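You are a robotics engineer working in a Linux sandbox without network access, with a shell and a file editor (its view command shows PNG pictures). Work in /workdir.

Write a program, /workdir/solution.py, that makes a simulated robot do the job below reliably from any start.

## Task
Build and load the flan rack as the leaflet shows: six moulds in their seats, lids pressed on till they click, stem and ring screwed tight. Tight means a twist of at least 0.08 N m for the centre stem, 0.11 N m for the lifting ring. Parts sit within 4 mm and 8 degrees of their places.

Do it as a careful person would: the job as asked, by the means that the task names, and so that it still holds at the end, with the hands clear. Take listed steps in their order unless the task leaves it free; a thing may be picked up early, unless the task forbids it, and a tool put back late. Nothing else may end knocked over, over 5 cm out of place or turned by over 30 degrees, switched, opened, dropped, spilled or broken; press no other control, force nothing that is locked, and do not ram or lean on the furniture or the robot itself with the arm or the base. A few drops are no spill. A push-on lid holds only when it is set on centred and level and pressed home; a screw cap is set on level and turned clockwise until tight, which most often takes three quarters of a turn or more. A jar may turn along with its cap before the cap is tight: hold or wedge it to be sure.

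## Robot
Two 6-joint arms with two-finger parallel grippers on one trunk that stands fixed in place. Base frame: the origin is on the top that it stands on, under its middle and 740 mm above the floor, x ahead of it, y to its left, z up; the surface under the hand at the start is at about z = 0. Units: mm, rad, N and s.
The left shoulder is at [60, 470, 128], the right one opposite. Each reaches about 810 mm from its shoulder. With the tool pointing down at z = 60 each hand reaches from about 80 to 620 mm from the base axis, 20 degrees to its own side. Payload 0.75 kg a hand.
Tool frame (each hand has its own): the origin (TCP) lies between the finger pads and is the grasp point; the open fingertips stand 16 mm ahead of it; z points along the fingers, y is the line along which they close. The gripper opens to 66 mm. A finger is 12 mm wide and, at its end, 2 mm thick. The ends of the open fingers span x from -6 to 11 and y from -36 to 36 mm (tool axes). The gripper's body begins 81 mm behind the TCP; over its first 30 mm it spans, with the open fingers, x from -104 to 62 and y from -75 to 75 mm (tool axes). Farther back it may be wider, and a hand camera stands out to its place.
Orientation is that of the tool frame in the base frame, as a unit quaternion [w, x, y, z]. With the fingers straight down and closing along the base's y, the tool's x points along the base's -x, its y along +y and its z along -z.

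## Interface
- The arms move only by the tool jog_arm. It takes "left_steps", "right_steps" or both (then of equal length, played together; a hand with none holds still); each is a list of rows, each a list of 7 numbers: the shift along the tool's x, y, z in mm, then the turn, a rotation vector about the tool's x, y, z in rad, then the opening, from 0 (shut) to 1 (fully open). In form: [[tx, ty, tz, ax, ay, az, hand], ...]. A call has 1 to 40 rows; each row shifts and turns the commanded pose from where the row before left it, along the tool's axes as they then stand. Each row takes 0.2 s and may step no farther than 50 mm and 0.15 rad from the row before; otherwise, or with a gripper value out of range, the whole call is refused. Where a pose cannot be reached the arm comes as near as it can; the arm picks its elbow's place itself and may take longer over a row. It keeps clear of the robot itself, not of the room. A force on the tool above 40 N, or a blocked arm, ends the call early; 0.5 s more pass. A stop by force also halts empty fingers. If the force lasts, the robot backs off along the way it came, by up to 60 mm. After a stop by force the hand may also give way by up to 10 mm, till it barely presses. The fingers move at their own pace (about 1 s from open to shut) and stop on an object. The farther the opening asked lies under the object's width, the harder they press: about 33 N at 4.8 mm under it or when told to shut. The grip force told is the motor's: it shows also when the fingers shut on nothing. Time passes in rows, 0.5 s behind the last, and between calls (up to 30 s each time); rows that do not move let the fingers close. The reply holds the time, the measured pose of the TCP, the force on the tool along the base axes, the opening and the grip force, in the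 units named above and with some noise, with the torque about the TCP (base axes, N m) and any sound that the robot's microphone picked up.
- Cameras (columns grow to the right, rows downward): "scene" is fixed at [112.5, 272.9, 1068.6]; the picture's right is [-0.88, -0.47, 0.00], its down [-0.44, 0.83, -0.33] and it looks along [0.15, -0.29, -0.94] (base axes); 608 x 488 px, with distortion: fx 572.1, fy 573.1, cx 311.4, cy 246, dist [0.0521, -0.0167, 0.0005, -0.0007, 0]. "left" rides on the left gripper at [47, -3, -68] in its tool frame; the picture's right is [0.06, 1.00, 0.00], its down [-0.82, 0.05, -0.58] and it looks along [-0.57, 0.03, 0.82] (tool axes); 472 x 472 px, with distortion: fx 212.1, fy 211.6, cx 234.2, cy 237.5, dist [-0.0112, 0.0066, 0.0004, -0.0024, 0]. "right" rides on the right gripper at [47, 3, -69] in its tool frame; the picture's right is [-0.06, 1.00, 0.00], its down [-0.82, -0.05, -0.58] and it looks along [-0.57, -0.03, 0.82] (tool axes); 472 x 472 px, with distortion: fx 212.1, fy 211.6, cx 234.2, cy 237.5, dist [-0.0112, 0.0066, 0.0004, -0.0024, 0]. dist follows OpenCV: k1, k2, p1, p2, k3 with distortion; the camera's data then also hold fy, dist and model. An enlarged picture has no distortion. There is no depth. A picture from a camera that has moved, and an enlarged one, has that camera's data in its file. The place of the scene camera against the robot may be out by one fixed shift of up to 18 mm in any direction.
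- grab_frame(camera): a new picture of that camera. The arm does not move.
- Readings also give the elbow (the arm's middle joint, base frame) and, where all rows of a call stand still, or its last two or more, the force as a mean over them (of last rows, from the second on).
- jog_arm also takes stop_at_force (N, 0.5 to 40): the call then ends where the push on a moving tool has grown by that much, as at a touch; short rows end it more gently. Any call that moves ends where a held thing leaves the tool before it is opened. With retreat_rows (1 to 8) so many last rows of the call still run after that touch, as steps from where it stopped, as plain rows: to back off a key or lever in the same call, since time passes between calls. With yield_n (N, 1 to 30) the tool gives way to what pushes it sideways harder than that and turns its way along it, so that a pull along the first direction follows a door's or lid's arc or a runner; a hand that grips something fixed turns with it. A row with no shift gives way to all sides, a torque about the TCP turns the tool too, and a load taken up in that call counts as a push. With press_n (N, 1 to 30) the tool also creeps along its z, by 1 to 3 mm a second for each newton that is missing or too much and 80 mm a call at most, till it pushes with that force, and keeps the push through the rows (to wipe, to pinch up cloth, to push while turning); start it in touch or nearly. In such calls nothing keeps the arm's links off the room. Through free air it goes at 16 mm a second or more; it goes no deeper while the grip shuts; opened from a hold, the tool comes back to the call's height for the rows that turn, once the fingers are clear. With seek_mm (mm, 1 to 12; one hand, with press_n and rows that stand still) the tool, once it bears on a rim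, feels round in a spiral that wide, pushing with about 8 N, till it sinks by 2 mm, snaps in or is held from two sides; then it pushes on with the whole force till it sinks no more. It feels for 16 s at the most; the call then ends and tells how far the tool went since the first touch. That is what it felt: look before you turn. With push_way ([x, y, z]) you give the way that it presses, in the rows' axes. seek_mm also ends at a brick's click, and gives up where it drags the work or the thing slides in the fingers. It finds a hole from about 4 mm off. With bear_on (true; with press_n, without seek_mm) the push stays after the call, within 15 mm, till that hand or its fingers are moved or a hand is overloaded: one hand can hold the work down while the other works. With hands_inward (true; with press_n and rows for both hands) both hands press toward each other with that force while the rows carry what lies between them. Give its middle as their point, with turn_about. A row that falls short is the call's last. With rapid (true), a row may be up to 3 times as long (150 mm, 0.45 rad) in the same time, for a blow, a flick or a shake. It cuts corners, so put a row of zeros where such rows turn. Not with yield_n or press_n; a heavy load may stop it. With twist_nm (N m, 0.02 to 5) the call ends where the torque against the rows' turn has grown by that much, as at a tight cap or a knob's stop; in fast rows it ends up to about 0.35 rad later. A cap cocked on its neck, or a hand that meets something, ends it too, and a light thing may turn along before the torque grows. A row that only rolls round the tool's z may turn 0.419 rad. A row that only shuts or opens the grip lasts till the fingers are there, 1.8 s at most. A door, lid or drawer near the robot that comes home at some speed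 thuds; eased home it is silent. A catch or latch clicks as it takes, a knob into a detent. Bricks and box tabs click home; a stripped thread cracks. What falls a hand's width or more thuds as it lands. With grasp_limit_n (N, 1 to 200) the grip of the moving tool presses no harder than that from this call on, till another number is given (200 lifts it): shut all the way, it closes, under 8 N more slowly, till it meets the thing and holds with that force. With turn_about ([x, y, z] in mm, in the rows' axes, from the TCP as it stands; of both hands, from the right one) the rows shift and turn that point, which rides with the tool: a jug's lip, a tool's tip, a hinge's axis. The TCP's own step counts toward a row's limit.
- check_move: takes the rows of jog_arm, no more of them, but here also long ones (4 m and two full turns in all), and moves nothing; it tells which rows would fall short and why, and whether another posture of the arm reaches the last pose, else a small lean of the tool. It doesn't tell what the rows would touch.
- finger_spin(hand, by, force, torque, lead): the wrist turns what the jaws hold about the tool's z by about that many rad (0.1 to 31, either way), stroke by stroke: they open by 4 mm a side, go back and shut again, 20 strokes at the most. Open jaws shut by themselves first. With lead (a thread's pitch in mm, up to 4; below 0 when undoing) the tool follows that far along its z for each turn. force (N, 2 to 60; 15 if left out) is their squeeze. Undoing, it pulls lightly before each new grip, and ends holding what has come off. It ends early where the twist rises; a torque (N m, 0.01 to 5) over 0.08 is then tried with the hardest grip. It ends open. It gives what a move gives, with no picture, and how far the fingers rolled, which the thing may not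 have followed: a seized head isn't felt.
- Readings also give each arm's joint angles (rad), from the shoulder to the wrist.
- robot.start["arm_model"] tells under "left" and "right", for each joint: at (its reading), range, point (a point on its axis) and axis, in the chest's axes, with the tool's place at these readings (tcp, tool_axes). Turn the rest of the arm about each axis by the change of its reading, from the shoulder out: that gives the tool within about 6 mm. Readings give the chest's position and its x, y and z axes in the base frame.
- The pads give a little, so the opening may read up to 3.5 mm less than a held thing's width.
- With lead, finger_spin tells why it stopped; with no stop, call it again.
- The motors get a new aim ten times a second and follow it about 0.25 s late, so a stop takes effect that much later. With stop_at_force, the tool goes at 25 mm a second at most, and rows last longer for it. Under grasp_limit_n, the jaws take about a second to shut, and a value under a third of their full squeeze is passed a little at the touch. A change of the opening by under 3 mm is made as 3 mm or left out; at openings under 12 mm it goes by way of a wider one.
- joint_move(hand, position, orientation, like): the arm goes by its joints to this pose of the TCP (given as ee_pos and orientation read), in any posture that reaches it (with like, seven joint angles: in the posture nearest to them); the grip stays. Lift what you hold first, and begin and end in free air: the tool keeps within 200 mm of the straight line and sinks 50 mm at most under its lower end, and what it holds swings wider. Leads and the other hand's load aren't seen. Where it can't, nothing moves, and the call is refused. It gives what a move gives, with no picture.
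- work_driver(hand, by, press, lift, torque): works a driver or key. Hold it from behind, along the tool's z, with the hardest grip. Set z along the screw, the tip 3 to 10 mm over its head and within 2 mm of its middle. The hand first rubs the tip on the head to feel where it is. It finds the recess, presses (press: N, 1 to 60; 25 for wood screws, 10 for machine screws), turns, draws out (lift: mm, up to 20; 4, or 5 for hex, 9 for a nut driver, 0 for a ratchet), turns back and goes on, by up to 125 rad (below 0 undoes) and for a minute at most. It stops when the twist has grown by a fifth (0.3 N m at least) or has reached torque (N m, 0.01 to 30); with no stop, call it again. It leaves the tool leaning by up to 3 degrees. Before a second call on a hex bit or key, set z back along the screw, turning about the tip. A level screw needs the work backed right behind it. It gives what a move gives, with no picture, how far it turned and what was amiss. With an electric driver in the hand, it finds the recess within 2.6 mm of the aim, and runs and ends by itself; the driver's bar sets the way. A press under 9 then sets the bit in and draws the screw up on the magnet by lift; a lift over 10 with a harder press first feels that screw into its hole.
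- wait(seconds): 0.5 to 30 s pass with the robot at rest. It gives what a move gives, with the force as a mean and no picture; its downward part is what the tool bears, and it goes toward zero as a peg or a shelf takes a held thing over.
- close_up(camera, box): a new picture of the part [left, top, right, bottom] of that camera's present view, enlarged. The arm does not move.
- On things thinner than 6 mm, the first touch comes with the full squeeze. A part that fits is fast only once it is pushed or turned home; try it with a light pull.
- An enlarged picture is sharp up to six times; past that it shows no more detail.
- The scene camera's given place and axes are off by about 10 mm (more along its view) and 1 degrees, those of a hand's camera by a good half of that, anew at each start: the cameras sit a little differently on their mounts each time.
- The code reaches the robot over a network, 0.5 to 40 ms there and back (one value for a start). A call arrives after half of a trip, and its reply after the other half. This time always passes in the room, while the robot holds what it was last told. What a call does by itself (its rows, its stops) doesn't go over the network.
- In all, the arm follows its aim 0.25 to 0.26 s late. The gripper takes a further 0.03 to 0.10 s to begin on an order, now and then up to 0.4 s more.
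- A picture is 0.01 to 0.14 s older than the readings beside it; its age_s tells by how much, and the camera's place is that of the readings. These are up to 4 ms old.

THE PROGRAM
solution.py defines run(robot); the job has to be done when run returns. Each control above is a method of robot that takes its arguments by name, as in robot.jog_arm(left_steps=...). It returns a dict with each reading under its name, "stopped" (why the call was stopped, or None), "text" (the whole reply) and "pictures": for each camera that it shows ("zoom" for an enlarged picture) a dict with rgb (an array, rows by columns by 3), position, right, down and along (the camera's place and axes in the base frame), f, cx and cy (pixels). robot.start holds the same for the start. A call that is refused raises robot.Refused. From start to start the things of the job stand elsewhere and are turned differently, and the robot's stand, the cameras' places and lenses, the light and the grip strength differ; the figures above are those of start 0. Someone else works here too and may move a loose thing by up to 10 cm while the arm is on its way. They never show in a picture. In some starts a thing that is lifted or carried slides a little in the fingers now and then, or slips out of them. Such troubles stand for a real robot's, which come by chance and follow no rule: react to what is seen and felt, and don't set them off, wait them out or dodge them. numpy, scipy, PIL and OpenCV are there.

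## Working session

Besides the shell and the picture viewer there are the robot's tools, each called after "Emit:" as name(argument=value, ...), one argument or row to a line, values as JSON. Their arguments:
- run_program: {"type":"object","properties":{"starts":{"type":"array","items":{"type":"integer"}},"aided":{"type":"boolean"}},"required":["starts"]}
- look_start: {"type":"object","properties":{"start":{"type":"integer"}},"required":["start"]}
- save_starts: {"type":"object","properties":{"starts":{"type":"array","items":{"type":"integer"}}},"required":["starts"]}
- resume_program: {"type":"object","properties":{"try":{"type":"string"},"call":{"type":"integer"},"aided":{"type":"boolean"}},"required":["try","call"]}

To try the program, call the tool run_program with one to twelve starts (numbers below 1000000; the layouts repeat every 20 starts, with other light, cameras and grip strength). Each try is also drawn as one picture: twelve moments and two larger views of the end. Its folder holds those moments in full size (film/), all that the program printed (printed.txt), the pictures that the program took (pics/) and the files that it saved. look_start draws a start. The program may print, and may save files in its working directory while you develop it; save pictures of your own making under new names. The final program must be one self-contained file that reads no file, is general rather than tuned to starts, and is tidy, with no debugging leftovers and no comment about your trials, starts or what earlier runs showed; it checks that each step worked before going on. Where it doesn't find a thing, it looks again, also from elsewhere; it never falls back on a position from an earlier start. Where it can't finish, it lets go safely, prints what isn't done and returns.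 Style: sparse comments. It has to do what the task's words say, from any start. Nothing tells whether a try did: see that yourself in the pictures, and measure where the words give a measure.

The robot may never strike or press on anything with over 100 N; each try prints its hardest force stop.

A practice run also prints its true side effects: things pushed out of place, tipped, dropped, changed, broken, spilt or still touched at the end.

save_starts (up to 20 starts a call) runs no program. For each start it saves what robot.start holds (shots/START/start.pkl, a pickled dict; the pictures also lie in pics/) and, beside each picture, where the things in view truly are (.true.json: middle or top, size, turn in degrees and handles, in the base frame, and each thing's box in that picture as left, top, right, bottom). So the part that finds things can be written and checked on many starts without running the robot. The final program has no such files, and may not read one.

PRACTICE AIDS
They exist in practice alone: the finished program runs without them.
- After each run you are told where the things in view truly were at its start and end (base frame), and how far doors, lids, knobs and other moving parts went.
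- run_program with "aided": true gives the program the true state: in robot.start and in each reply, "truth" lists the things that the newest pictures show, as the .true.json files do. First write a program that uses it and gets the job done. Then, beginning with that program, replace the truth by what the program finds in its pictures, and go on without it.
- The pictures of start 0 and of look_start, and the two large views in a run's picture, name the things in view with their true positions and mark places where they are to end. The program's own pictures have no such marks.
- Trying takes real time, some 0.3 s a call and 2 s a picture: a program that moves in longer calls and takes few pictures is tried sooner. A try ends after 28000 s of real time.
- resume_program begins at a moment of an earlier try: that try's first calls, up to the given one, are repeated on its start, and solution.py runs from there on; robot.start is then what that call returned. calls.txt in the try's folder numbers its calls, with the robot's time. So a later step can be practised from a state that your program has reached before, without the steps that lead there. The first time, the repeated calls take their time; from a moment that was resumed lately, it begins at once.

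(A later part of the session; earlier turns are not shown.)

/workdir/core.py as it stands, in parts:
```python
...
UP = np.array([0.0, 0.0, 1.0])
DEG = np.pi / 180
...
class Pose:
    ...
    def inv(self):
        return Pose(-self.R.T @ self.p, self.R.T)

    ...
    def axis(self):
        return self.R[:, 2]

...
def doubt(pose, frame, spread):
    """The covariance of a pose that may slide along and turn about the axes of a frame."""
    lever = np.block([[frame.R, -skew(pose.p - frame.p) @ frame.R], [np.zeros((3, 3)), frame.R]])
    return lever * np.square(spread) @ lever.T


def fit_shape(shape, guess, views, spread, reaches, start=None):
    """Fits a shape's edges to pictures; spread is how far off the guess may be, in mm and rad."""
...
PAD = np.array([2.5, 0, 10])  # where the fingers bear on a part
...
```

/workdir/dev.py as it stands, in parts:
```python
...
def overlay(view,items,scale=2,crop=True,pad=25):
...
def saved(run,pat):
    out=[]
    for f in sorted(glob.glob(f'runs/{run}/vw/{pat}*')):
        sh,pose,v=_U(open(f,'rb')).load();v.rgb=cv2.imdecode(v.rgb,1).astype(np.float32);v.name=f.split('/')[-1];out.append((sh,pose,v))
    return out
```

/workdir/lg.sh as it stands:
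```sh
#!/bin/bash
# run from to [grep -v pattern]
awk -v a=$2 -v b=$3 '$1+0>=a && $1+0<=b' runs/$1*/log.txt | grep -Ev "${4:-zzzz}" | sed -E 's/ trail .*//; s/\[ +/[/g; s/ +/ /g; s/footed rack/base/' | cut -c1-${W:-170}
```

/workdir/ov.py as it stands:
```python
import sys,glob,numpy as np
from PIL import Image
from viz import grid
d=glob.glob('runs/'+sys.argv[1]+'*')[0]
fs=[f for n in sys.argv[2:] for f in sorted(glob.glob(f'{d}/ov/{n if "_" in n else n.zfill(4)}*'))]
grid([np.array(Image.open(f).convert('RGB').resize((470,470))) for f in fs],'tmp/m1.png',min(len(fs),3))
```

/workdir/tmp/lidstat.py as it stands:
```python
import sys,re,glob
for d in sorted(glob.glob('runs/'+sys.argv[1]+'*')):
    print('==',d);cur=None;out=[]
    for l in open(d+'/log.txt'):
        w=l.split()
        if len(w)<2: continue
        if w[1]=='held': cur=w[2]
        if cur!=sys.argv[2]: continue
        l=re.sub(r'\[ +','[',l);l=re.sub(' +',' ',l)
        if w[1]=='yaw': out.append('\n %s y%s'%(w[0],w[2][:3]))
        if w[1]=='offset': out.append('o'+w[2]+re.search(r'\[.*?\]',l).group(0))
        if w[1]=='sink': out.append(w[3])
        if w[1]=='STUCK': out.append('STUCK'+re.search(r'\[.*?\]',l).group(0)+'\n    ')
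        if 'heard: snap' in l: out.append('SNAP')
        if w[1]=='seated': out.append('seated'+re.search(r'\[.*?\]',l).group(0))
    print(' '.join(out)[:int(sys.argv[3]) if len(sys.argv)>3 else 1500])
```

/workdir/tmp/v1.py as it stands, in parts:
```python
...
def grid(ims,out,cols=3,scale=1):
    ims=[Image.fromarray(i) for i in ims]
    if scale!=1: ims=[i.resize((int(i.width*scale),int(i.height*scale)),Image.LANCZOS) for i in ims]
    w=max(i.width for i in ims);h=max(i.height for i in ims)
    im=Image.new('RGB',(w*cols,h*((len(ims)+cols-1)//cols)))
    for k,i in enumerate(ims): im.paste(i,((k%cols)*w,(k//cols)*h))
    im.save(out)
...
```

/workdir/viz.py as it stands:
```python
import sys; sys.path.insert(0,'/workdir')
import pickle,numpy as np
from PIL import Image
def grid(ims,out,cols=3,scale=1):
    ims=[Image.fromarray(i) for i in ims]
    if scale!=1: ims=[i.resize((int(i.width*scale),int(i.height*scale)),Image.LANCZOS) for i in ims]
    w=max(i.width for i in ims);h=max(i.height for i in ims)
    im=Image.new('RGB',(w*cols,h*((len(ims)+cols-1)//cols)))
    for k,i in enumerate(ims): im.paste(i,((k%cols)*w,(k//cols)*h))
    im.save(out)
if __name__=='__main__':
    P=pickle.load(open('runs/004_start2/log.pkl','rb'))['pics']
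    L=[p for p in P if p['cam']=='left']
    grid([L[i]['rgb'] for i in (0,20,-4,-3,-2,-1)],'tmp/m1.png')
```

```bash
cd /workdir; cat > tmp/ringheld.py <<'EOF'
from dev import *
import sys
np.set_printoptions(precision=1,suppress=True,linewidth=220,floatmode='fixed')
ims=[]
for run,ns in (('026_start5',(529,531,534)),('026_start13',(520,522,525))):
    S=[s for s in saved(run,'*held_ring') if int(s[2].name[:4]) in ns]
    tool=S[0][2].blockers[0][1];L0=tool.inv@S[0][1]
    for sh,pose,v in S:
        tool=v.blockers[0][1];g=tool@L0;pads=tool@Pose(PAD)
        firm = doubt(g, pads, [1, 0.3, 1, 0.01, 0.025, 0.02])
        slid = doubt(g, pads, [4, 0.5, 5, 0.02, 0.15, 0.05]) + doubt(g, g, [0, 0, 0, 0, 0, 0.2])
        fs=[fit_shape(sh,g,[v],firm,(6,3,2)),fit_shape(sh,g,[v],slid,(24,12,6,3,2))]
        print(v.name,*[f'{f.score:.2f}/{f.count} {(tool.inv@f.pose)(UP*4)} {(tool.inv@f.pose).axis[:2]/DEG} {(tool.inv@f.pose).R[:,0]/DEG}' for f in fs])
        ims.append([cv2.resize(overlay(v,[(sh,f.pose)],2,pad=12),(330,460)) for f in fs])
grid([i for p in ims[:2]+ims[3:5] for i in p],'tmp/m1.png',4)
EOF
python3 -m tmp.ringheld; grep -n "held ring" runs/026_start13/log.txt | head -4 | cut -c1-150
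```

```text
0529_held_ring.pkl 0.55/153 [2.2 0.1 9.1] [-52.1   0.7] [ 0.7 57.3  0.2] 0.55/154 [2.1 0.1 9.1] [-52.1   0.7] [ 0.7 57.3  0.0]
0531_held_ring.pkl 0.45/152 [2.0 0.1 9.4] [-52.0   0.6] [ 0.5 57.3  0.3] 0.52/160 [-0.8 -0.5 12.9] [-50.2   0.8] [ 1.5 57.3 -1.1]
0534_held_ring.pkl 0.42/152 [2.0 0.1 9.2] [-52.0   0.6] [ 0.5 57.3  0.2] 0.49/155 [-1.1 -0.1 13.4] [-50.3   1.3] [ 5.1 56.7 -6.7]
0520_held_ring.pkl 0.38/153 [ 3.3  0.3 10.8] [-52.5   1.1] [-0.4 57.2  3.6] 0.37/165 [-0.6 -0.1 15.4] [-50.0   0.4] [ 0.4 57.3  0.2]
0522_held_ring.pkl 0.46/152 [ 3.3  0.2 10.7] [-52.4   1.1] [-0.3 57.2  3.4] 0.51/159 [-0.7  0.2 15.6] [-50.0   1.2] [-0.4 57.2  3.1]
0525_held_ring.pkl 0.44/153 [ 3.3  0.2 10.6] [-52.4   1.2] [-0.2 57.2  3.4] 0.48/166 [-0.8 -0.3 15.6] [-50.0   0.7] [ 1.5 57.3 -1.3]
483: 520 held ring   0.39/152 pad [ 3.3  0.2 10.8] axis [-52.4   1.1] moved [0.5 0.2 0.8] [ 0.1  0.3 -1.2] open 21.1
486: 522 held ring  SLID 0.52/158 pad [-0.8  0.3 15.6] axis [-49.9   0.9] moved [-4.2  0.1  5.2] [-0.7 -5.6 -0.2] open 21.1
489: 525 held ring   0.49/159 pad [-0.9  0.5 15.8] axis [-49.9   0.6] moved [-0.1  0.2  0.2] [ 0.1 -0.2  0.5] open 21.1
498: 533 held ring   0.54/159 pad [ 0.1  0.5 14.4] axis [-49.7  -0.0] moved [ 0.9  0.1 -1.4] [-0.0 -0.4  0.7] open 21.1
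```

View /workdir/tmp/m1.png

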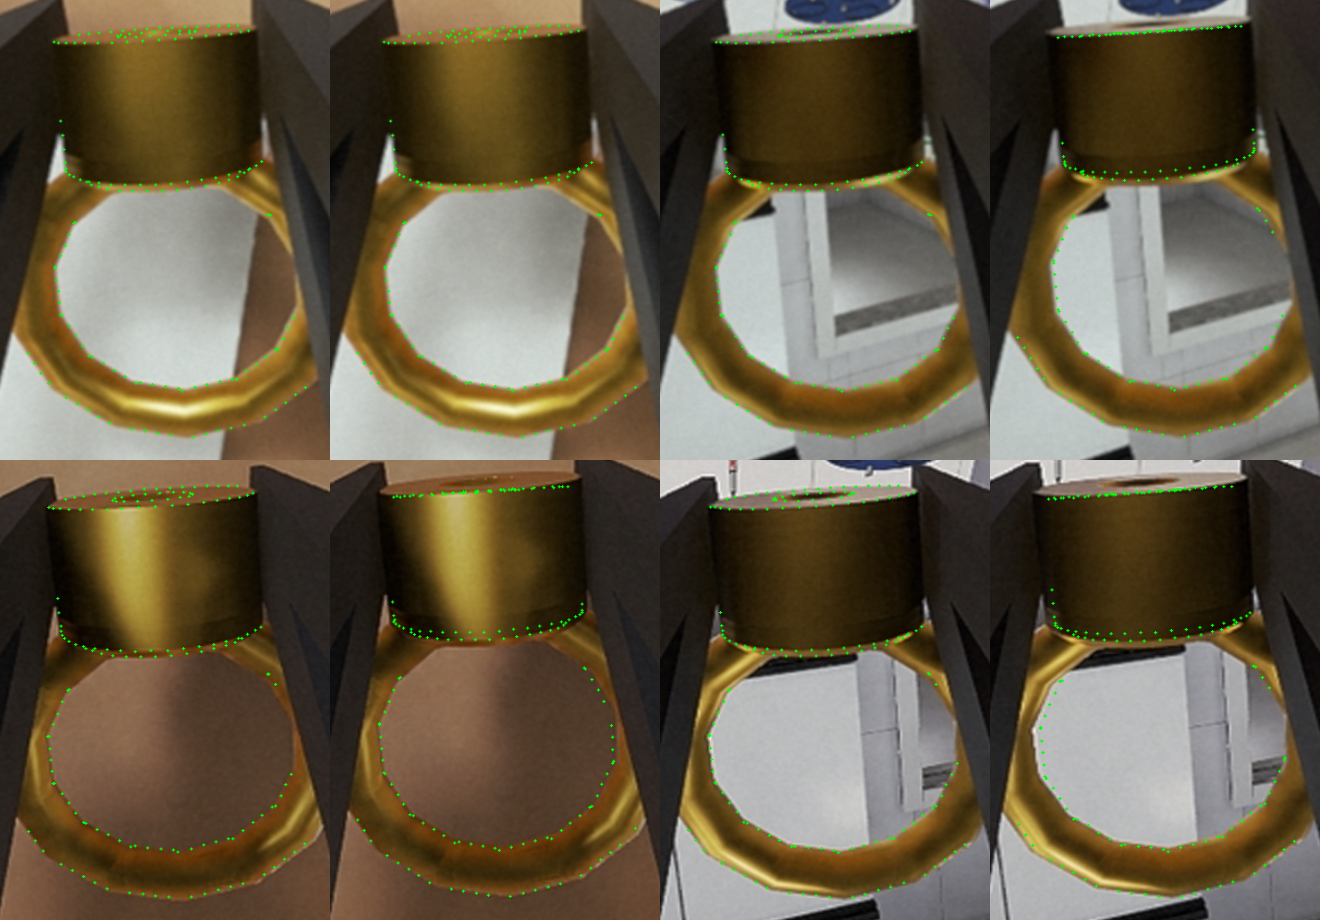

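```bash
cd /workdir; W=190 ./lg.sh 026_start1 868 1000 'travel|lower right|lift right' | cut -c1-200 | head -75
```

```text
 870 refit upper rack 0.37/185 [222.6 -6.8 84.1] t0.0 y50 moved [-0.1 0.5 0.1] [0.0 0.0 0.1]
 870 refit lid 0.49/146 [205.0 35.1 125.0] t0.0 y95 moved [-1.8 -2.1 1.5] [-0.0 -0.0 0.0]
 870 seated lid [0.6 -2.7 1.5] 0.04333069076260013
 872 refit lid 0.51/258 [319.6 -432.4 9.6] t0.3 y0 moved [0.5 -0.4 1.1] [-0.4 0.9 0.0]
 874 refit lid 0.52/258 [319.6 -432.4 9.1] t0.3 y0 moved [0.0 -0.0 -0.4] [-0.1 0.0 -0.0]
 878 held lid 0.55/184 pad [1.9 -0.2 10.3] axis [-12.7 0.1] moved [-0.2 -0.2 0.8] [0.0 -0.7 -0.1] open 12.5
 878 yaw 14.999999999999998 15.64535026858788
 880 held lid 0.53/185 pad [2.0 -0.2 9.8] axis [-12.7 -0.2] moved [0.1 0.0 -0.5] [-0.3 0.0 -0.1] open 12.5
 881 refit upper rack 0.51/218 [223.2 -7.1 84.1] t0.0 y50 moved [0.6 -0.3 0.1] [-0.0 -0.0 -0.2]
 881 refit mould WEAK 0.13/28 [194.9 -42.1 88.0] t0.0 y35 moved [0.3 0.3 0.0] [0.0 -0.0 0.0]
 883 held lid 0.55/183 pad [2.1 -0.2 9.7] axis [-12.6 -0.2] moved [0.1 0.0 -0.1] [-0.1 -0.1 -0.2] open 12.5
 884 refit upper rack 0.51/201 [223.4 -7.2 84.1] t0.0 y50 moved [0.2 -0.1 0.1] [-0.0 -0.0 -0.1]
 884 refit mould WEAK 0.00/0 [195.3 -40.8 88.0] t0.0 y35 moved [0.6 1.6 0.0] [0.0 -0.0 0.0]
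 887 offset 2 [0.7 0.2 8.7] [0.0 0.0 0.0]
 888 sink 8.7 4.2 7.2 0
 889 sink 4.2 3.4 2.5 3
 890 sink 3.4 3.3 2.5 6
 891 press 3 [195.3 -41.1 142.3] [0.1, 0.9, 16.2]
 892 press 6 [195.3 -41.1 142.2] [1.6, 3.8, 17.7]
 893 press 9 [195.4 -41.4 141.9] [1.8, 3.4, 20.2]
 894 press 12 [195.4 -41.4 141.9] [-0.2, 2.4, 23.7]
 895 press 15 [195.4 -41.5 141.8] [0.3, 5.5, 27.1]
 896 press 18 [195.3 -41.5 141.6] [-1.2, 1.7, 29.9]
 897 press 21 [195.4 -41.7 141.6] [0.1, 2.6, 31.5]
 898 > jog_arm {} [206.7, -39.6, 147.3] [-1.0, -1.7, 1.2] [-0.01, 0.05, 0.03] 12.5 heard: snap | stops so far: 1, the hardest at 40 N | stopped in row 2 (right hand): the force on the tool p
 898 press 24 [194.0 -43.3 138.9] [-1.0, -1.7, 1.2]
 899 > jog_arm {} [206.8, -39.5, 147.3] [0.3, 0.2, 2.2] [-0.18, -0.09, 0.06] 12.5 stops so far: 1, the hardest at 40 N
 900 > jog_arm {} [205.2, -39.7, 147.8] [-0.7, -2.7, 0.2] [0.06, -0.05, -0.05] 35.6 stops so far: 1, the hardest at 40 N
 901 > jog_arm {} [202.8, -40.9, 180.3] [-0.1, -0.1, -3.4] [0.06, -0.09, -0.02] 35.6 stops so far: 1, the hardest at 40 N
 902 refit upper rack 0.42/309 [223.0 -7.2 84.2] t0.0 y50 moved [-0.4 -0.0 0.2] [-0.0 -0.0 0.2]
 902 refit lid 0.60/245 [193.3 -44.2 125.2] t0.1 y50 moved [-1.2 -1.7 1.7] [0.0 -0.1 0.0]
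 902 seated lid [-2.0 -0.7 1.7] 0.09860757379169949
 903 > jog_arm {} [483.5, -440.9, 75.6] [2.2, 1.0, 2.3] [-0.02, 0.07, -0.05] 35.6 stops so far: 1, the hardest at 40 N
 904 refit lid 0.51/255 [459.1 -457.5 9.1] t13.5 y-0 moved [0.7 -0.0 1.1] [0.0 0.2 0.0]
 905 > jog_arm {} [485.8, -441.4, 55.5] [1.7, -0.4, 2.6] [-0.07, 0.12, -0.03] 35.6 stops so far: 1, the hardest at 40 N
 906 refit lid 0.52/247 [459.2 -457.5 8.8] t13.6 y-0 moved [0.0 0.0 -0.2] [0.1 0.1 -0.0]
 907 > jog_arm {} [485.2, -446.4, 34.9] [1.4, -0.4, 2.5] [-0.02, 0.07, -0.07] 35.6 stops so far: 1, the hardest at 40 N
 908 > jog_arm {} [484.7, -446.6, 34.4] [0.3, -0.1, 5.2] [-0.12, 0.03, -0.06] 12.3 stops so far: 1, the hardest at 40 N
 909 > jog_arm {} [484.7, -448.0, 66.3] [-0.4, 0.6, -4.7] [0.07, -0.06, 0.03] 12.3 stops so far: 1, the hardest at 40 N
 910 held lid 0.46/183 pad [1.8 -0.1 11.0] axis [-12.4 0.1] moved [-0.1 -0.2 0.2] [0.1 -0.4 -0.0] open 12.3
 910 yaw 14.999999999999998 15.626059553212281
 911 > jog_arm {} [295.9, -12.8, 184.9] [-5.9, -9.5, -4.2] [0.01, -0.05, -0.06] 12.3 stops so far: 1, the hardest at 40 N
 912 held lid 0.43/183 pad [1.7 -0.5 11.0] axis [-12.5 -1.3] moved [-0.1 0.1 -0.0] [-1.3 0.1 0.6] open 12.3
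 913 refit upper rack 0.48/260 [222.5 -7.4 84.1] t0.0 y50 moved [-0.5 -0.2 0.1] [-0.0 -0.0 0.0]
 913 refit mould WEAK 0.19/73 [267.8 -14.4 88.0] t0.0 y140 moved [-0.2 -0.3 0.0] [0.0 -0.0 0.0]
 914 > jog_arm {} [300.1, -15.7, 166.5] [-2.4, -3.0, -2.3] [0.08, 0.02, -0.05] 12.3 stops so far: 1, the hardest at 40 N
 915 held lid 0.45/180 pad [1.7 -0.4 10.9] axis [-12.2 -1.2] moved [-0.0 0.1 -0.0] [0.3 -0.3 1.1] open 12.3
 916 refit upper rack 0.46/181 [222.4 -7.2 84.1] t0.0 y50 moved [-0.1 0.2 0.1] [-0.0 0.0 -0.0]
 916 refit mould WEAK 0.00/0 [267.9 -13.9 88.0] t0.0 y140 moved [0.0 0.0 0.0] [0.0 0.0 0.0]
 917 > jog_arm {} [280.6, -7.8, 158.8] [4.7, 6.2, 0.7] [-0.08, 0.02, -0.05] 12.3 stops so far: 1, the hardest at 40 N
 918 > jog_arm {} [279.6, -8.9, 156.2] [6.8, 9.8, 1.5] [-0.12, -0.01, -0.03] 12.3 stops so far: 1, the hardest at 40 N
 918 offset 1 [0.2 -0.6 6.5] [0.0 0.0 0.0]
 919 > jog_arm {} [279.5, -9.0, 154.9] [6.1, 8.7, 3.8] [-0.13, -0.01, -0.03] 12.6 stops so far: 1, the hardest at 40 N
 919 sink 6.5 5.2 5.0 0
 920 > jog_arm {} [279.4, -9.3, 154.3] [4.9, 7.6, 4.0] [-0.04, -0.01, -0.05] 12.6 stops so far: 1, the hardest at 40 N
 920 sink 5.2 4.7 2.5 3
 921 > jog_arm {} [278.9, -10.0, 153.2] [3.3, 6.5, 6.4] [0.05, -0.01, -0.07] 12.6 stops so far: 1, the hardest at 40 N
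 921 sink 4.7 3.5 2.5 6
 922 > jog_arm {} [278.5, -10.0, 153.1] [4.9, 8.8, 6.2] [-0.09, 0.04, -0.05] 12.6 stops so far: 1, the hardest at 40 N
 922 sink 3.5 3.4 2.5 3
 923 > jog_arm {} [278.4, -10.5, 153.0] [2.3, 2.7, 5.0] [0.15, 0.08, 0.03] 12.6 stops so far: 1, the hardest at 40 N
 923 sink 3.4 3.3 2.5 6
 924 > jog_arm {} [278.6, -11.1, 152.6] [0.9, 0.5, 5.9] [0.2, 0.01, 0.06] 12.6 stops so far: 1, the hardest at 40 N
 924 press 3 [267.6 -16.4 143.2] [0.9, 0.5, 5.9]
 925 > jog_arm {} [278.8, -11.2, 152.6] [0.7, -2.0, 7.7] [0.2, -0.01, 0.06] 12.6 stops so far: 1, the hardest at 40 N
 925 press 6 [267.8 -16.5 143.2] [0.7, -2.0, 7.7]
 926 > jog_arm {} [279.9, -11.4, 151.6] [-0.4, -2.2, 10.2] [0.05, -0.02, 0.03] 12.6 stops so far: 1, the hardest at 40 N
 926 press 9 [268.9 -16.8 142.2] [-0.4, -2.2, 10.2]
 927 > jog_arm {} [280.5, -11.6, 151.0] [0.6, -1.1, 14.0] [0.09, 0.0, -0.07] 12.6 heard: snap | stops so far: 1, the hardest at 40 N
 927 press 12 [269.5 -17.0 141.6] [0.6, -1.1, 14.0]
 928 > jog_arm {} [280.5, -11.7, 151.2] [4.0, 6.8, 1.1] [0.02, -0.06, 0.04] 12.6 stops so far: 1, the hardest at 40 N
 929 > jog_arm {} [280.3, -11.9, 151.1] [6.0, 9.7, 0.7] [-0.08, -0.02, 0.05] 35.6 stops so far: 1, the hardest at 40 N
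 930 > jog_arm {} [283.8, -16.9, 184.0] [-0.1, 1.4, -3.2] [0.05, -0.03, 0.05] 35.6 stops so far: 1, the hardest at 40 N
 931 refit upper rack 0.38/319 [222.7 -7.1 84.1] t0.0 y50 moved [0.3 0.2 0.1] [0.0 -0.0 -0.1]
 931 refit lid 0.58/245 [268.8 -16.9 126.1] t0.5 y155 moved [0.7 -3.1 2.6] [0.1 -0.5 0.0]
```

```bash
cd /workdir; python3 tmp/lidstat.py 026 lid 400 | cut -c1-170 | grep -v '^ *$' | awk 'length>0' | grep -v "^     o" 
```

```text
== runs/026_start1
 283 y345 o2[-0.5 -0.4 8.6] 6.0 3.4 2.6 2.6 2.3 SNAP seated[-1.2 0.5 2.1] 
 313 y135 o3[-0.3 0.5 6.9] 6.6 6.2 6.0 STUCK[0.1 0.4 6.0]
 350 y239 o0[-0.1 0.1 8.4] 5.2 2.1 1.6 1.2 1.1 SNAP seated[-1.6 0.0 1.8] 
 849 y150 o1[0.2 0.5 8.7] 5.7 5.2 2.4 2.1 1.9 1.7 SNAP seated[0.6 -2.7 1.5] 
 878 y14. o2[0.7 0.2 8.7] 4.2 3.4 3.3 SNAP seate
== runs/026_start10
== runs/026_start13
 278 y315 o1[-0.7 0.1 8.8] 1.9 1.7 1.5 1.3 SNAP seated[-1.6 0.5 1.0] 
 305 y270 o1[-0.2 -0.1 6.6] 5.2 2.8 1.9 1.9 1.7 SNAP seated[-0.3 0.3 1.6] 
 335 y59. o2[-0.4 0.6 7.5] 3.5 1.6 1.6 1.3 1.2 SNAP seated[-0.6 0.1 0.8] 
 760 y195 o2[-0.4 -0.0 8.0] 2.1 1.5 1.2 0.9 SNAP seated[-0.1 0.6 0.7] 
 786 y90. o0[0.1 0.3 9.6] 3.8 2.2 1.7 1.8 SNAP seated[-0.8 -1.5 0.8] 
 816 y180 o4[0.0 -0.9 8.6] 5.1 4.8 2.9 
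== runs/026_start18
 262 y45. o2[-0.0 0.3 6.3] 5.1 4.9 1.5 1.5 1.4 1.4 SNAP seated[0.6 -1.4 1.0] 
 293 y285 o1[0.0 0.3 8.9] 5.8 5.3 5.1 STUCK[1.8 0.7 5.1]
 340 y315 o2[0.4 -0.0 8.6] 5.4 2.6 2.5 2.3 2.2 SNAP seated[-0.1 -0.5 1.7] 
 874 y239 o2[-0.4 0.2 8.0] 2.8 2.2 1.9 2.2 SNAP seated[-0.5 1.
== runs/026_start5
 284 y330 o1[0.0 -0.4 7.2] 3.0 1.9 1.4 1.2 SNAP seated[-0.8 0.4 1.9] 
 309 y14. o0[-0.5 -0.1 7.5] 4.4 3.9 3.7 SNAP seated[-0.4 0.8 0.8] 
 336 y119 o3[0.1 0.6 6.5] 5.1 5.1 5.1 STUCK[0.9 -0.6 5.1]
== runs/026_start7
 275 y330 o2[-0.7 -0.3 6.7] 3.2 1.5 1.5 1.3 SNAP seated[-0.6 0.6 1.6] 
 302 y90. o2[-0.5 -0.5 7.8] 2.4 1.6 1.4 1.2 SNAP seated[-0.7 0.7 1.5] 
 329 y14. o0[0.2 -0.5 8.9] 1.4 1.2 1.1 SNAP seated[-2.2 0.1 0.9] 
 783 y239 o4[0.2 -0.2 11.4] 5.1 3.4 1.7 1.4 1.2 SNAP seated[0.1 1.8 0.7] 
 814 y195 o2[-0.3 -0.1 11.5] 5.1 1.4 1.2 1.1 SNAP seated[-0.1 -1.4 0.7] 
 843 y29. o2[-0.1 -0.3 7.5] 4.1 2.2 1.9 1.7 
```

```bash
cd /workdir; W=150 ./lg.sh 026_start18 866 965 'travel|lower right|lift right|jog_arm' | cut -c1-150 | tail -52; python3 ov.py 026_start18 0929_fit_m 0932_fit_m 0941_held 0942_fit_m 0952_fit_m 0951_held; ls runs/026_start18/ov | awk -F_ '$1>=925 && $1<=953' | tr '\n' ' '
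```

```text
 901 yaw 75.0 16.112382456692114
 903 held lid 0.56/184 pad [1.4 1.2 10.7] axis [-12.3 0.2] moved [0.0 0.1 -0.1] [0.2 0.1 -0.0] open 12.6
 904 refit upper rack 0.44/264 [215.0 -0.0 84.1] t0.0 y58 moved [-0.7 1.3 0.1] [0.0 0.0 -0.7]
 904 refit mould 0.43/149 [192.1 -40.0 88.0] t0.0 y-2 moved [1.3 -0.4 0.0] [0.0 0.0 -0.0]
 906 held lid 0.58/184 pad [1.4 1.2 10.6] axis [-12.3 0.1] moved [0.0 -0.0 -0.0] [-0.0 -0.0 0.1] open 12.6
 907 refit upper rack 0.45/270 [214.9 0.3 84.0] t0.0 y58 moved [-0.0 0.3 0.0] [0.0 0.0 0.0]
 907 refit mould 0.42/137 [192.1 -39.7 88.0] t0.0 y-2 moved [0.0 0.1 0.0] [0.0 0.0 0.0]
 909 offset 1 [-0.6 0.1 8.2] [0.0 0.0 0.0]
 910 sink 8.2 3.4 6.7 0
 911 sink 3.4 3.4 7 0
 912 sink 3.4 3.1 2.5 3
 913 sink 3.1 2.2 2.5 6
 914 press 3 [189.9 -41.4 141.3] [-1.3, -0.7, 14.7]
 918 refit upper rack 0.41/325 [214.9 -0.2 84.2] t0.0 y58 moved [0.0 -0.4 0.2] [0.0 0.0 -0.1]
 918 refit lid 0.61/240 [190.8 -40.6 125.4] t0.2 y73 moved [-1.2 -0.5 1.9] [0.0 0.2 -0.0]
 918 seated lid [-1.2 -0.5 1.9] 0.19924717979782228
 920 refit lid 0.57/258 [478.9 -381.7 9.4] t0.2 y0 moved [-2.1 -0.2 1.9] [0.3 1.3 0.0]
 922 refit lid 0.55/250 [478.8 -381.1 9.5] t0.2 y0 moved [-0.1 0.6 0.1] [0.0 0.0 0.0]
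 926 held lid 0.52/187 pad [2.4 1.0 10.3] axis [-12.6 -0.5] moved [-0.5 1.1 0.5] [-0.4 -0.3 0.3] open 12.6
 926 yaw 225.0 16.994402126662326
 928 held lid 0.52/187 pad [2.5 1.2 10.2] axis [-12.7 0.2] moved [0.0 -0.0 -0.1] [0.5 0.1 -0.6] open 12.6
 929 refit upper rack 0.55/109 [216.2 -0.8 84.0] t0.0 y59 moved [1.3 -0.6 0.0] [0.0 0.0 0.7]
 929 refit mould 0.58/108 [194.3 38.9 88.0] t0.0 y-61 moved [0.5 -0.8 0.0] [0.0 0.0 -0.0]
 931 held lid 0.54/189 pad [2.5 1.2 10.2] axis [-12.6 0.2] moved [0.0 -0.0 -0.0] [-0.2 -0.1 -1.2] open 12.6
 932 refit upper rack 0.51/86 [216.1 -0.8 84.1] t0.0 y59 moved [-0.1 -0.0 0.1] [0.0 0.0 0.3]
 932 refit mould 0.48/103 [194.3 39.1 88.0] t0.0 y-61 moved [0.3 0.3 0.0] [-0.0 -0.0 -0.0]
 935 offset 2 [-0.0 0.7 7.6] [0.0 0.0 0.0]
 936 sink 7.6 6.5 6.1 0
 937 sink 6.5 6.2 2.5 3
 938 sink 6.2 5.9 2.5 6
 938 STUCK lid [1.5 -1.0 5.9]
 941 held lid 0.47/165 pad [2.5 1.2 10.2] axis [-12.8 0.0] moved [0.0 0.0 -0.1] [-0.1 0.2 0.3] open 12.6
 942 refit upper rack 0.42/99 [216.0 -0.8 84.1] t0.0 y59 moved [-0.1 -0.0 0.1] [0.0 0.0 -0.3]
 942 refit mould WEAK 0.08/35 [194.0 39.2 88.0] t0.0 y-61 moved [-0.4 0.0 0.0] [0.0 0.0 -0.0]
 945 offset 2 [-0.6 -1.0 11.3] [0.0 -0.8 0.0]
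 946 sink 11.3 5.6 9.0 0
 947 sink 5.6 4.8 2.5 3
 948 sink 4.8 4.7 2.5 6
 948 STUCK lid [-1.6 -0.2 4.7]
 951 held lid SLID 0.47/186 pad [2.5 1.2 9.9] axis [-16.7 -1.9] moved [1.1 0.5 -0.5] [3.9 4.3 22.0] open 12.6
 952 refit upper rack 0.44/89 [215.8 -0.6 84.1] t0.0 y59 moved [-0.2 0.3 0.1] [0.0 0.0 0.4]
 952 refit mould WEAK 0.20/60 [193.4 38.7 88.0] t0.0 y-61 moved [-0.5 -0.5 0.0] [0.0 -0.0 0.0]
 954 offset 1 [0.5 -0.8 7.2] [0.8 -0.2 0.0]
 955 sink 7.2 6.1 5.7 0
 956 sink 6.1 6.2 2.5 3
 957 sink 6.2 6.2 2.5 6
 957 STUCK lid [-0.1 -0.2 6.2]
 960 held lid 0.42/176 pad [2.5 1.1 10.0] axis [-16.9 -2.1] moved [0.1 -0.0 0.1] [0.3 0.3 1.7] open 12.6
 961 refit upper rack 0.42/144 [216.2 -0.7 84.1] t0.0 y59 moved [0.4 -0.1 0.1] [0.0 -0.0 -0.2]
 961 refit mould WEAK 0.08/77 [193.7 39.7 88.0] t0.0 y-61 moved [-0.8 0.4 0.0] [-0.0 -0.0 0.0]
 964 offset 2 [1.3 0.5 8.8] [1.0 0.5 0.0]
 965 sink 8.8 7.4 7.3 0
0926_held_lid.jpg 0928_held_lid.jpg 0929_fit_mould.jpg 0929_fit_upper.jpg 0931_held_lid.jpg 0932_fit_mould.jpg 0932_fit_upper.jpg 0941_held_lid.jpg 0942_fit_mould.jpg 0942_fit_upper.jpg 0951_held_lid.jpg 0952_fit_mould.jpg 0952_fit_upper.jpg 
```

View /workdir/tmp/m1.png

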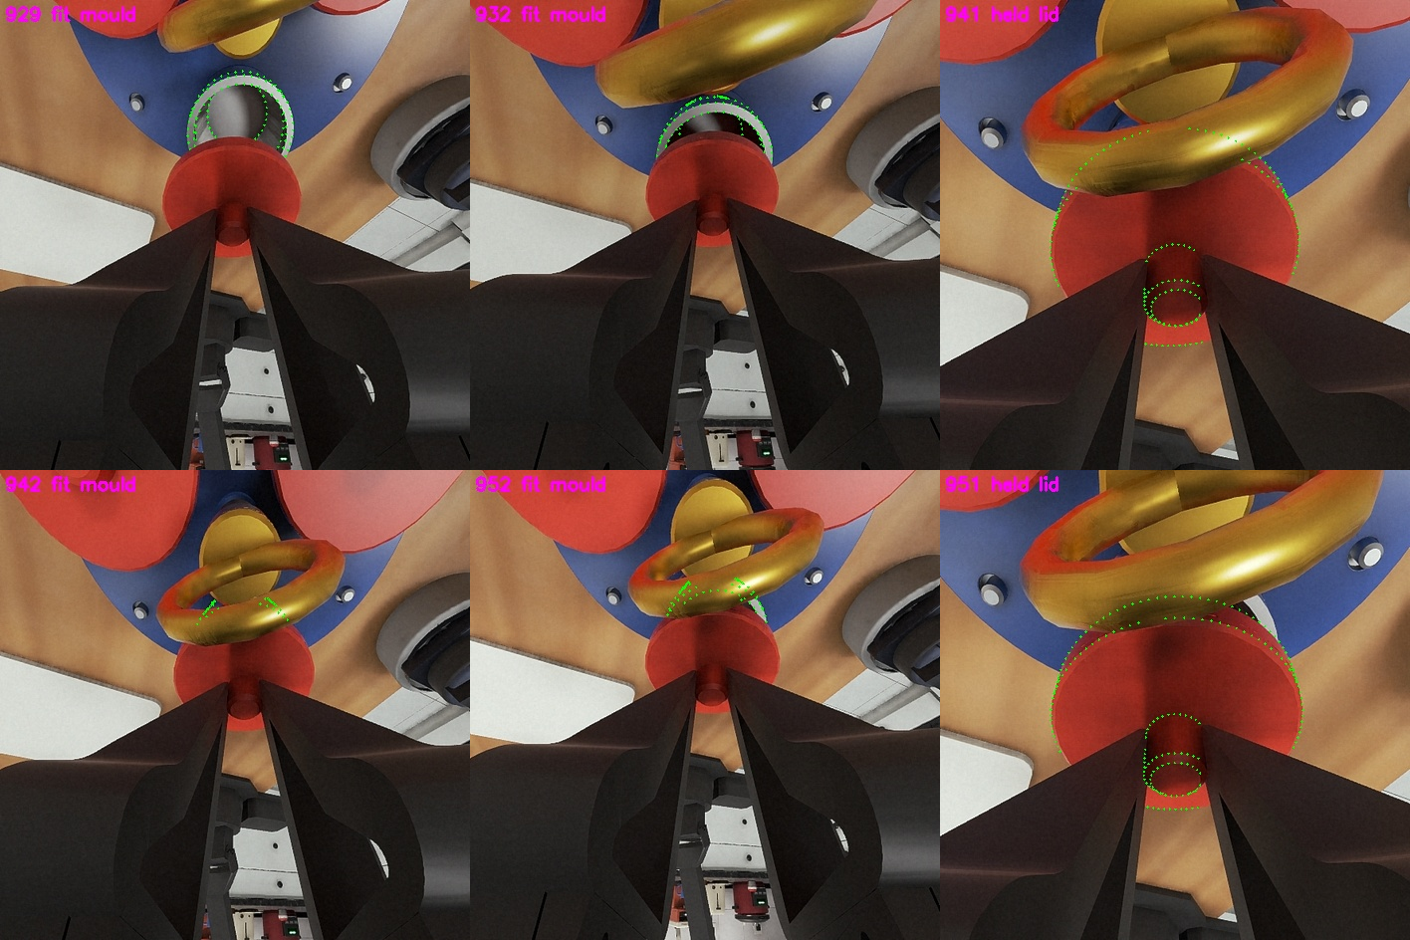

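```bash
cd /workdir; W=170 ./lg.sh 026_start10 218 260 'zzz' | cut -c1-170; tail -22 runs/026_start10/log.txt | cut -c1-150 | grep -A1 File | grep -v '^--' | tail -12; python3 ov.py 026_start10 0220_fit_m 0226 0250 0252; ls runs/026_start10/pics | tail -30 | grep png | tr '\n' ' '
```

```text
 219 lift left [-0.9 3.4 29.8] miss [-0.5 0.0 -1.2]
 220 refit base 0.37/551 [204.2 -1.9 0.5] t0.1 y60 moved [-0.1 -0.2 0.5] [-0.1 -0.1 -0.9]
 220 refit mould 0.53/432 [180.1 38.5 18.2] t0.3 y-30 moved [-0.7 -0.4 2.2] [-0.2 -0.2 0.0]
 220 seated mould [-0.7 0.4 2.2] 0.2819033425906948
 220 refit mould WEAK 0.28/427 [180.3 37.9 16.1] t0.0 y-30 moved [-0.5 -1.0 0.1] [0.0 0.0 -0.0]
 221 travel left [322.3 377.6 98.0] t166.7 y-14 miss [-1.0 -3.7 3.2] room 30 t=361
 222 refit mould 0.54/430 [322.2 377.3 9.7] t0.3 y-0 moved [-0.2 -0.4 1.0] [0.1 0.1 0.0]
 223 lower left [322.2 377.2 78.0] miss [-3.5 -2.4 -1.5] [-0.9 0.1 -0.0]
 224 refit mould 0.56/431 [322.6 377.2 9.7] t0.3 y-0 moved [0.4 -0.1 -0.0] [-0.0 -0.0 0.0]
 225 lower left [322.6 377.1 54.0] miss [1.1 -0.2 -0.2] [-0.2 0.2 0.0]
 227 > jog_arm {} [326.4, 375.1, 86.5] [1.1, 0.2, -0.2] [0.01, 0.1, -0.08] 0.0 stopped in row 5 (left hand): the held thing left the tool; the commanded pose is now the m
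 227 TROUBLE Trouble('the left arm was stopped: stopped in row 5 (left hand): the held thing left the tool; the commanded pose is now the measured one')
 230 lift left [0.0 0.0 70.0] miss [2.2 2.0 2.8]
 231 travel left [201.0 48.4 189.3] t164.0 y-73 miss [3.4 4.8 -5.2] room 30 t=378
 232 refit base 0.47/669 [203.8 -1.7 0.4] t0.1 y60 moved [-0.4 0.2 0.4] [-0.1 -0.0 0.2]
 233 travel left [240.0 170.0 215.0] t180.0 y0 miss [0.8 -2.4 -3.9] room 30 t=381
 236 travel left [380.0 210.0 215.0] t172.0 y0 miss [-3.6 0.2 -2.0] room 30 t=383
 239 travel left [380.0 420.0 215.0] t172.0 y0 miss [0.8 -1.9 -2.4] room 30 t=386
 242 travel left [230.0 400.0 215.0] t180.0 y0 miss [2.6 0.5 1.2] room 30 t=388
 245 travel left [233.4 306.5 183.6] t172.0 y-46 miss [1.7 1.3 2.7] room 30 t=420
 246 refit pillar 0.52/173 [232.3 290.5 7.1] t0.8 y0 moved [-0.0 -0.7 -1.4] [0.3 0.5 0.1]
 247 travel left [373.1 349.4 188.2] t136.0 y-23 miss [-0.3 -1.4 3.2] room 30 t=423
 248 refit pillar 0.44/153 [536.1 308.0 6.6] t84.6 y0 moved [2.0 3.9 -6.1] [-4.7 -7.6 -14.0]
 248 survey left 
 249 travel left [546.7 202.9 82.9] t144.5 y90 miss [-2.3 0.9 -0.4] room -6 t=433
 250 refit mould WEAK 0.27/409 [552.4 158.8 31.8] t92.0 y173 moved [5.5 -2.3 0.9] [-2.5 -0.4 -6.5]
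 251 lower left [556.9 200.7 60.9] miss [2.3 1.9 0.8] [0.7 0.4 0.1]
 252 refit mould WEAK 0.12/402 [553.0 160.6 32.2] t90.9 y171 moved [0.6 1.8 0.4] [1.1 -0.3 -2.5]
 252 TROUBLE Lost('the mould is not where it was')
 255 lift left [0.0 0.0 70.0] miss [-0.4 1.7 -12.3]
 255 Traceback (most recent call last):
  File "/workdir/core.py", line 1593, in recover
    self.find_rack(arm)
  File "/workdir/core.py", line 1144, in find_rack
    view = self.inspect(arm, tier, turn)
  File "/workdir/core.py", line 1174, in inspect
    self.travel(arm, spot(*min(itertools.product((0, -30, 30, -70, 70, -110, 110), (8, -8, 16, 24, 34, 44)), key=cost)))
  File "/workdir/harness.py", line 37, in g
    r=f(s,*a,**k)
  File "/workdir/core.py", line 1010, in travel
    arm.move(best)
  File "/workdir/core.py", line 831, in move
    raise Trouble(f"the {self.side} arm can't get there")
258_zoom.png 260_zoom.png 268_zoom.png 271_zoom.png 272_zoom.png 274_zoom.png 275_zoom.png 277_zoom.png 278_zoom.png 280_zoom.png 281_zoom.png 284_zoom.png 286_zoom.png 288_zoom.png 290_zoom.png 
```

View /workdir/tmp/m1.png

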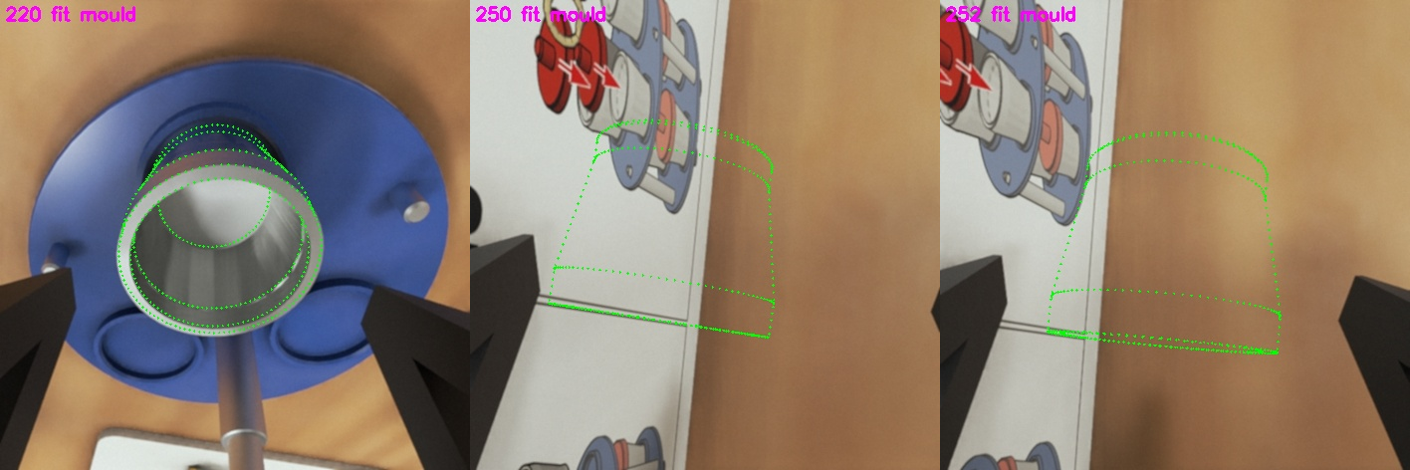

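```bash
cd /workdir; cat src/e_find.py; grep -A10 "survey left" runs/026_start10/log.txt | cut -c1-80 | head -24
```

```text
# ---------------------------------------------------------------- finding things

def quick_score(shape, pose, view):
    _, pixels, normals, _ = outline(shape, pose, view, 7)
    if len(pixels) < 12:
        return 0.0
    return match(np.zeros(len(pixels)), *steps_across(view, pixels, normals, 3, shape.colour), 2.5)[1].mean()


def find_plates(view, height):
    """Poses of round blue plates at about that height, from their rims; the camera's pose may be rough."""
    blue = is_blue(cv2.GaussianBlur(view.rgb, (0, 0), 1.0)).astype(np.uint8)
    for contour in cv2.findContours(blue, cv2.RETR_EXTERNAL, cv2.CHAIN_APPROX_NONE)[0]:
        if cv2.contourArea(contour) < 2500:
            continue
        pixels = contour[::2, 0].astype(float)
        rim = view.at_height(pixels, height)
        inward = unit(np.cross(UP, np.roll(rim, -4, 0) - np.roll(rim, 4, 0)))
        votes = rim + BASE.radius * inward
        free = view.inside(pixels) & (norm(rim - view.pose.p, axis=1) < 600)
        for _ in range(2):
            close = (norm(votes[:, None] - votes, axis=2) < 20) & free & free[:, None]
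            chosen = close[close.sum(1).argmax()]
            if chosen.sum() < 30:
                break
            free &= ~chosen
            yield fit_rim(view, pixels[chosen], votes[chosen].mean(0))


def find_racks(view, wanted):
    """Fits of the empty footed or upper rack, the best first."""
    found = []
    for plate in find_plates(view, 14):
        fits = {}
        for shape, top in DECK.items():
            guesses = [plate @ level(-top * UP, yaw) for yaw in np.arange(0, 120, 8) * DEG]
            guess = max(guesses, key=lambda pose: quick_score(shape, pose, view))
            fits[shape] = fit_shape(shape, guess, [view], [5, 5, 8, 0.06, 0.06, 0.08], (8, 5, 3, 2))
        pins = fits[BASE].pose(np.array([0 * UP, *PEGS]) + 26 * UP)
        bright = (view.colours(pins).min(1) > 100) & view.shows(pins)
        shape = BASE if fits[BASE].score + 0.03 * (bright.sum() - 1.5) > fits[UPPER].score else UPPER
        if shape is wanted and fits[shape].score > 0.33 and fits[shape].count > 150:
            found.append(fits[shape])
    return sorted(found, key=lambda fit: -fit.merit)


def fit_rim(view, pixels, centre):
    rays = view.ray(pixels)

    def misses(x):
        plate = Pose(centre).moved(np.r_[x, 0])
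        eye, d = plate.inv(view.pose.p), rays @ plate.R
        return np.r_[norm(eye[:2] - d[:, :2] * eye[2] / d[:, 2:], axis=1) - BASE.radius, x[2] / 8, x[3:] / 0.05]

    x = least_squares(misses, np.zeros(5), loss="cauchy", f_scale=2, x_scale=[1, 1, 1, 0.01, 0.01], max_nfev=20).x
    return Pose(centre).moved(np.r_[x, 0])


def edge_field(view):
    """Each pixel's edge direction as a double-angle vector, about as long for faint edges as for strong ones."""
    if view.field is None:
        smooth = cv2.GaussianBlur(view.rgb, (0, 0), 0.9)
        gx, gy = (cv2.Sobel(smooth, -1, k, 1 - k, scale=1 / 8) for k in (1, 0))
        xx, xy, yy = (gx * gx).sum(2), (gx * gy).sum(2), (gy * gy).sum(2)
        view.field = cv2.GaussianBlur(np.dstack([xx - yy, 2 * xy]) / (xx + yy + 9)[..., None], (0, 0), 1.0)
        view.field[[0, -1]] = view.field[:, [0, -1]] = 0
    return view.field


def hunt(shape, views, centre, reach, rests, count=1):
    """The likeliest places within reach of centre for a shape that lies in one of the rests (poses at the origin)."""
    tile = np.stack([*np.meshgrid(np.arange(-19.0, 20, 2), np.arange(-19.0, 20, 2)), np.zeros((20, 20))], -1).reshape(-1, 3)
    spans = [40 * (np.arange(n) - (n - 1) / 2) for n in np.ceil(np.broadcast_to(reach, 2) / 20)]
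    found = []
    for x, y, rest in itertools.product(*spans, rests):
        pose = rest + [centre[0] + x, centre[1] + y, 0]
        total, weight = 0, 0
        for view in views:
            if not view.inside(view.project(shape.middle(pose)), -20):
                continue
            points, _, normals, _ = outline(shape, pose, view, 6)
            if len(points) < 8:
                continue
            few = slice(None, None, 1 + len(points) // 50)
            nx, ny = normals[few].T
            field = sample(edge_field(view), view.project(points[few] + tile[:, None]))
            rare = ((normals[few] @ normals[few].T) ** 8).sum(1) ** -0.6
            share = np.sqrt(len(points))
            total = total + share * (field[..., 0] * (nx * nx - ny * ny) + field[..., 1] * 2 * nx * ny) @ rare / rare.sum()
            weight += share
        if weight:
            found.append((total.max() / (weight + 8), pose + tile[total.argmax()]))
    return distinct([pose for _, pose in sorted(found, key=lambda item: -item[0])], shape)[:count]


def distinct(poses, shape):
    kept = []
    for pose in poses:
        if all(apart(pose.p, other.p) > shape.radius or pose.axis @ other.axis < 0.9 for other in kept):
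            kept.append(pose)
    return kept


def colour_spots(shape, views, centre, reach, count):
    """Places on the table where a small patch of the shape's colour stands alone."""
    xs, ys = (np.arange(c - r, c + r, 3.0) for c, r in zip(centre, np.broadcast_to(reach, 2)))
    grid = np.stack([*np.meshgrid(xs, ys), np.full((len(ys), len(xs)), 14.0)], -1)
    hits, looks = 0.0, 0.5
    for view in views:
        seen = view.shows(grid.reshape(-1, 3)).reshape(grid.shape[:2])
        hits = hits + seen * shape.colour(sample(view.rgb, view.project(grid)))
        looks = looks + seen
    share = (hits / looks).astype(np.float32)
    merit = cv2.GaussianBlur(share, (0, 0), 3) - 1.5 * cv2.GaussianBlur(share, (0, 0), 12)
    peaks = (merit == cv2.dilate(merit, np.ones((15, 15)))) & (merit > 0.02)
    return list(grid[peaks][np.argsort(-merit[peaks])[:count]])


def lying(shape, count):
    """The shape on its side, turned all round, with its middle over the origin."""
    girth = shape.rings[:, 2].max()
    turns = [rot(UP * yaw) @ rot([np.pi / 2, 0, 0]) for yaw in np.arange(count) * TURN / count]
    return [Pose((girth + 5) * UP - R[:, 2] * shape.height / 2, R) for R in turns]


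def overlap(shape, pose, other_shape, other_pose):
    """Whether two parts would stand in each other, seen from above."""
    def spine(shape, pose):
        girth = shape.rings[:, 2].max()
        return pose(np.linspace(0.1, 0.9, 9)[:, None] * shape.height * UP)[:, :2], girth

    (a, ra), (b, rb) = spine(shape, pose), spine(other_shape, other_pose)
    return norm(a[:, None] - b, axis=2).min() < 0.75 * (ra + rb)


def detect(shape, views, centre, reach, count, taken=(), fallen=False):
    """Fits of the shape in a region, clear of the (shape, pose) pairs that are taken, the best first."""
    standing = [Pose(), Pose(TRAY_TOP * UP)]
    if shape in (BASE, UPPER):
        guesses = [fit.pose for view in views for fit in find_racks(view, shape)]
    elif shape in (RING, SLEEVE):
        guesses = [pose for spot in colour_spots(shape, views, centre, reach, 4)
                   for pose in hunt(shape, views, spot, 20, lying(shape, 24) + standing, 3)]
    else:
        guesses = hunt(shape, views, centre, reach, standing, count + 12)
        if fallen:
            others = [Pose((shape.height + 4) * UP, rot([np.pi, 0, 0]))] if shape in (LID, MOULD) else []
            guesses += hunt(shape, views, centre, reach, others + lying(shape, 24) * (shape is not LID), count + 8)
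    fits = []
    for guess in guesses:
        if not any(overlap(shape, guess, *other) for other in taken):
            tip = 0.03 if guess.tilt < 0.01 and shape in (PILLAR, STEM, SLEEVE) else 0.15
            spread = doubt(guess, Pose(shape.middle(guess)), [3, 3, 3, tip, tip, 0.15])
            fits.append(fit_shape(shape, guess, views, spread, (7, 4, 2)))
    kept = []
    for fit in sorted(fits, key=lambda fit: -fit.merit):
        if not any(overlap(shape, fit.pose, shape, other.pose) for other in kept):
            kept.append(fit)
    return kept[:count]
  37 survey left 
      mould [322.4 377.7   8.7] t0.3 y-0 
      mould [245.6 397.5   8.4] t0.6 y-0 
      mould [417.4 465.9   9.5] t0.6 y0 
      mould [322.3 466.1   8.9] t0.6 y-0 
      mould [417.6 377.9   9.2] t0.5 y-0 
      mould [227.4 465.4   9.6] t0.8 y-0 
      pillar [412.7 290.6   8.9] t0.1 y0 
      pillar [322.6 290.6   8.6] t0.2 y0 
      pillar [232.4 290.6   7.2] t0.6 y0
  38 travel left [240.0 340.0 215.0] t180.0 y0 miss [-3.2  0.8 -2.3] room 30 t=5
--
 248 survey left 
      mould [327.9 374.7   8.6] t0.8 y0 
      mould [546.9 161.1  30.9] t89.5 y-180 
      mould [322.6 466.0   8.7] t0.7 y-0 
      mould [417.5 377.7   9.5] t0.2 y0 
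      mould [417.5 465.5   9.7] t0.4 y-0 
      pillar [412.8 290.9   9.2] t0.2 y0 
      pillar [232.3 290.5   7.1] t0.8 y0 
      pillar [536.1 308.0   6.6] t84.6 y0
 249 travel left [546.7 202.9  82.9] t144.5 y90 miss [-2.3  0.9 -0.4] room -6 t=
 250 refit mould WEAK 0.27/409 [552.4 158.8  31.8] t92.0 y173 moved [ 5.5 -2.3  
```

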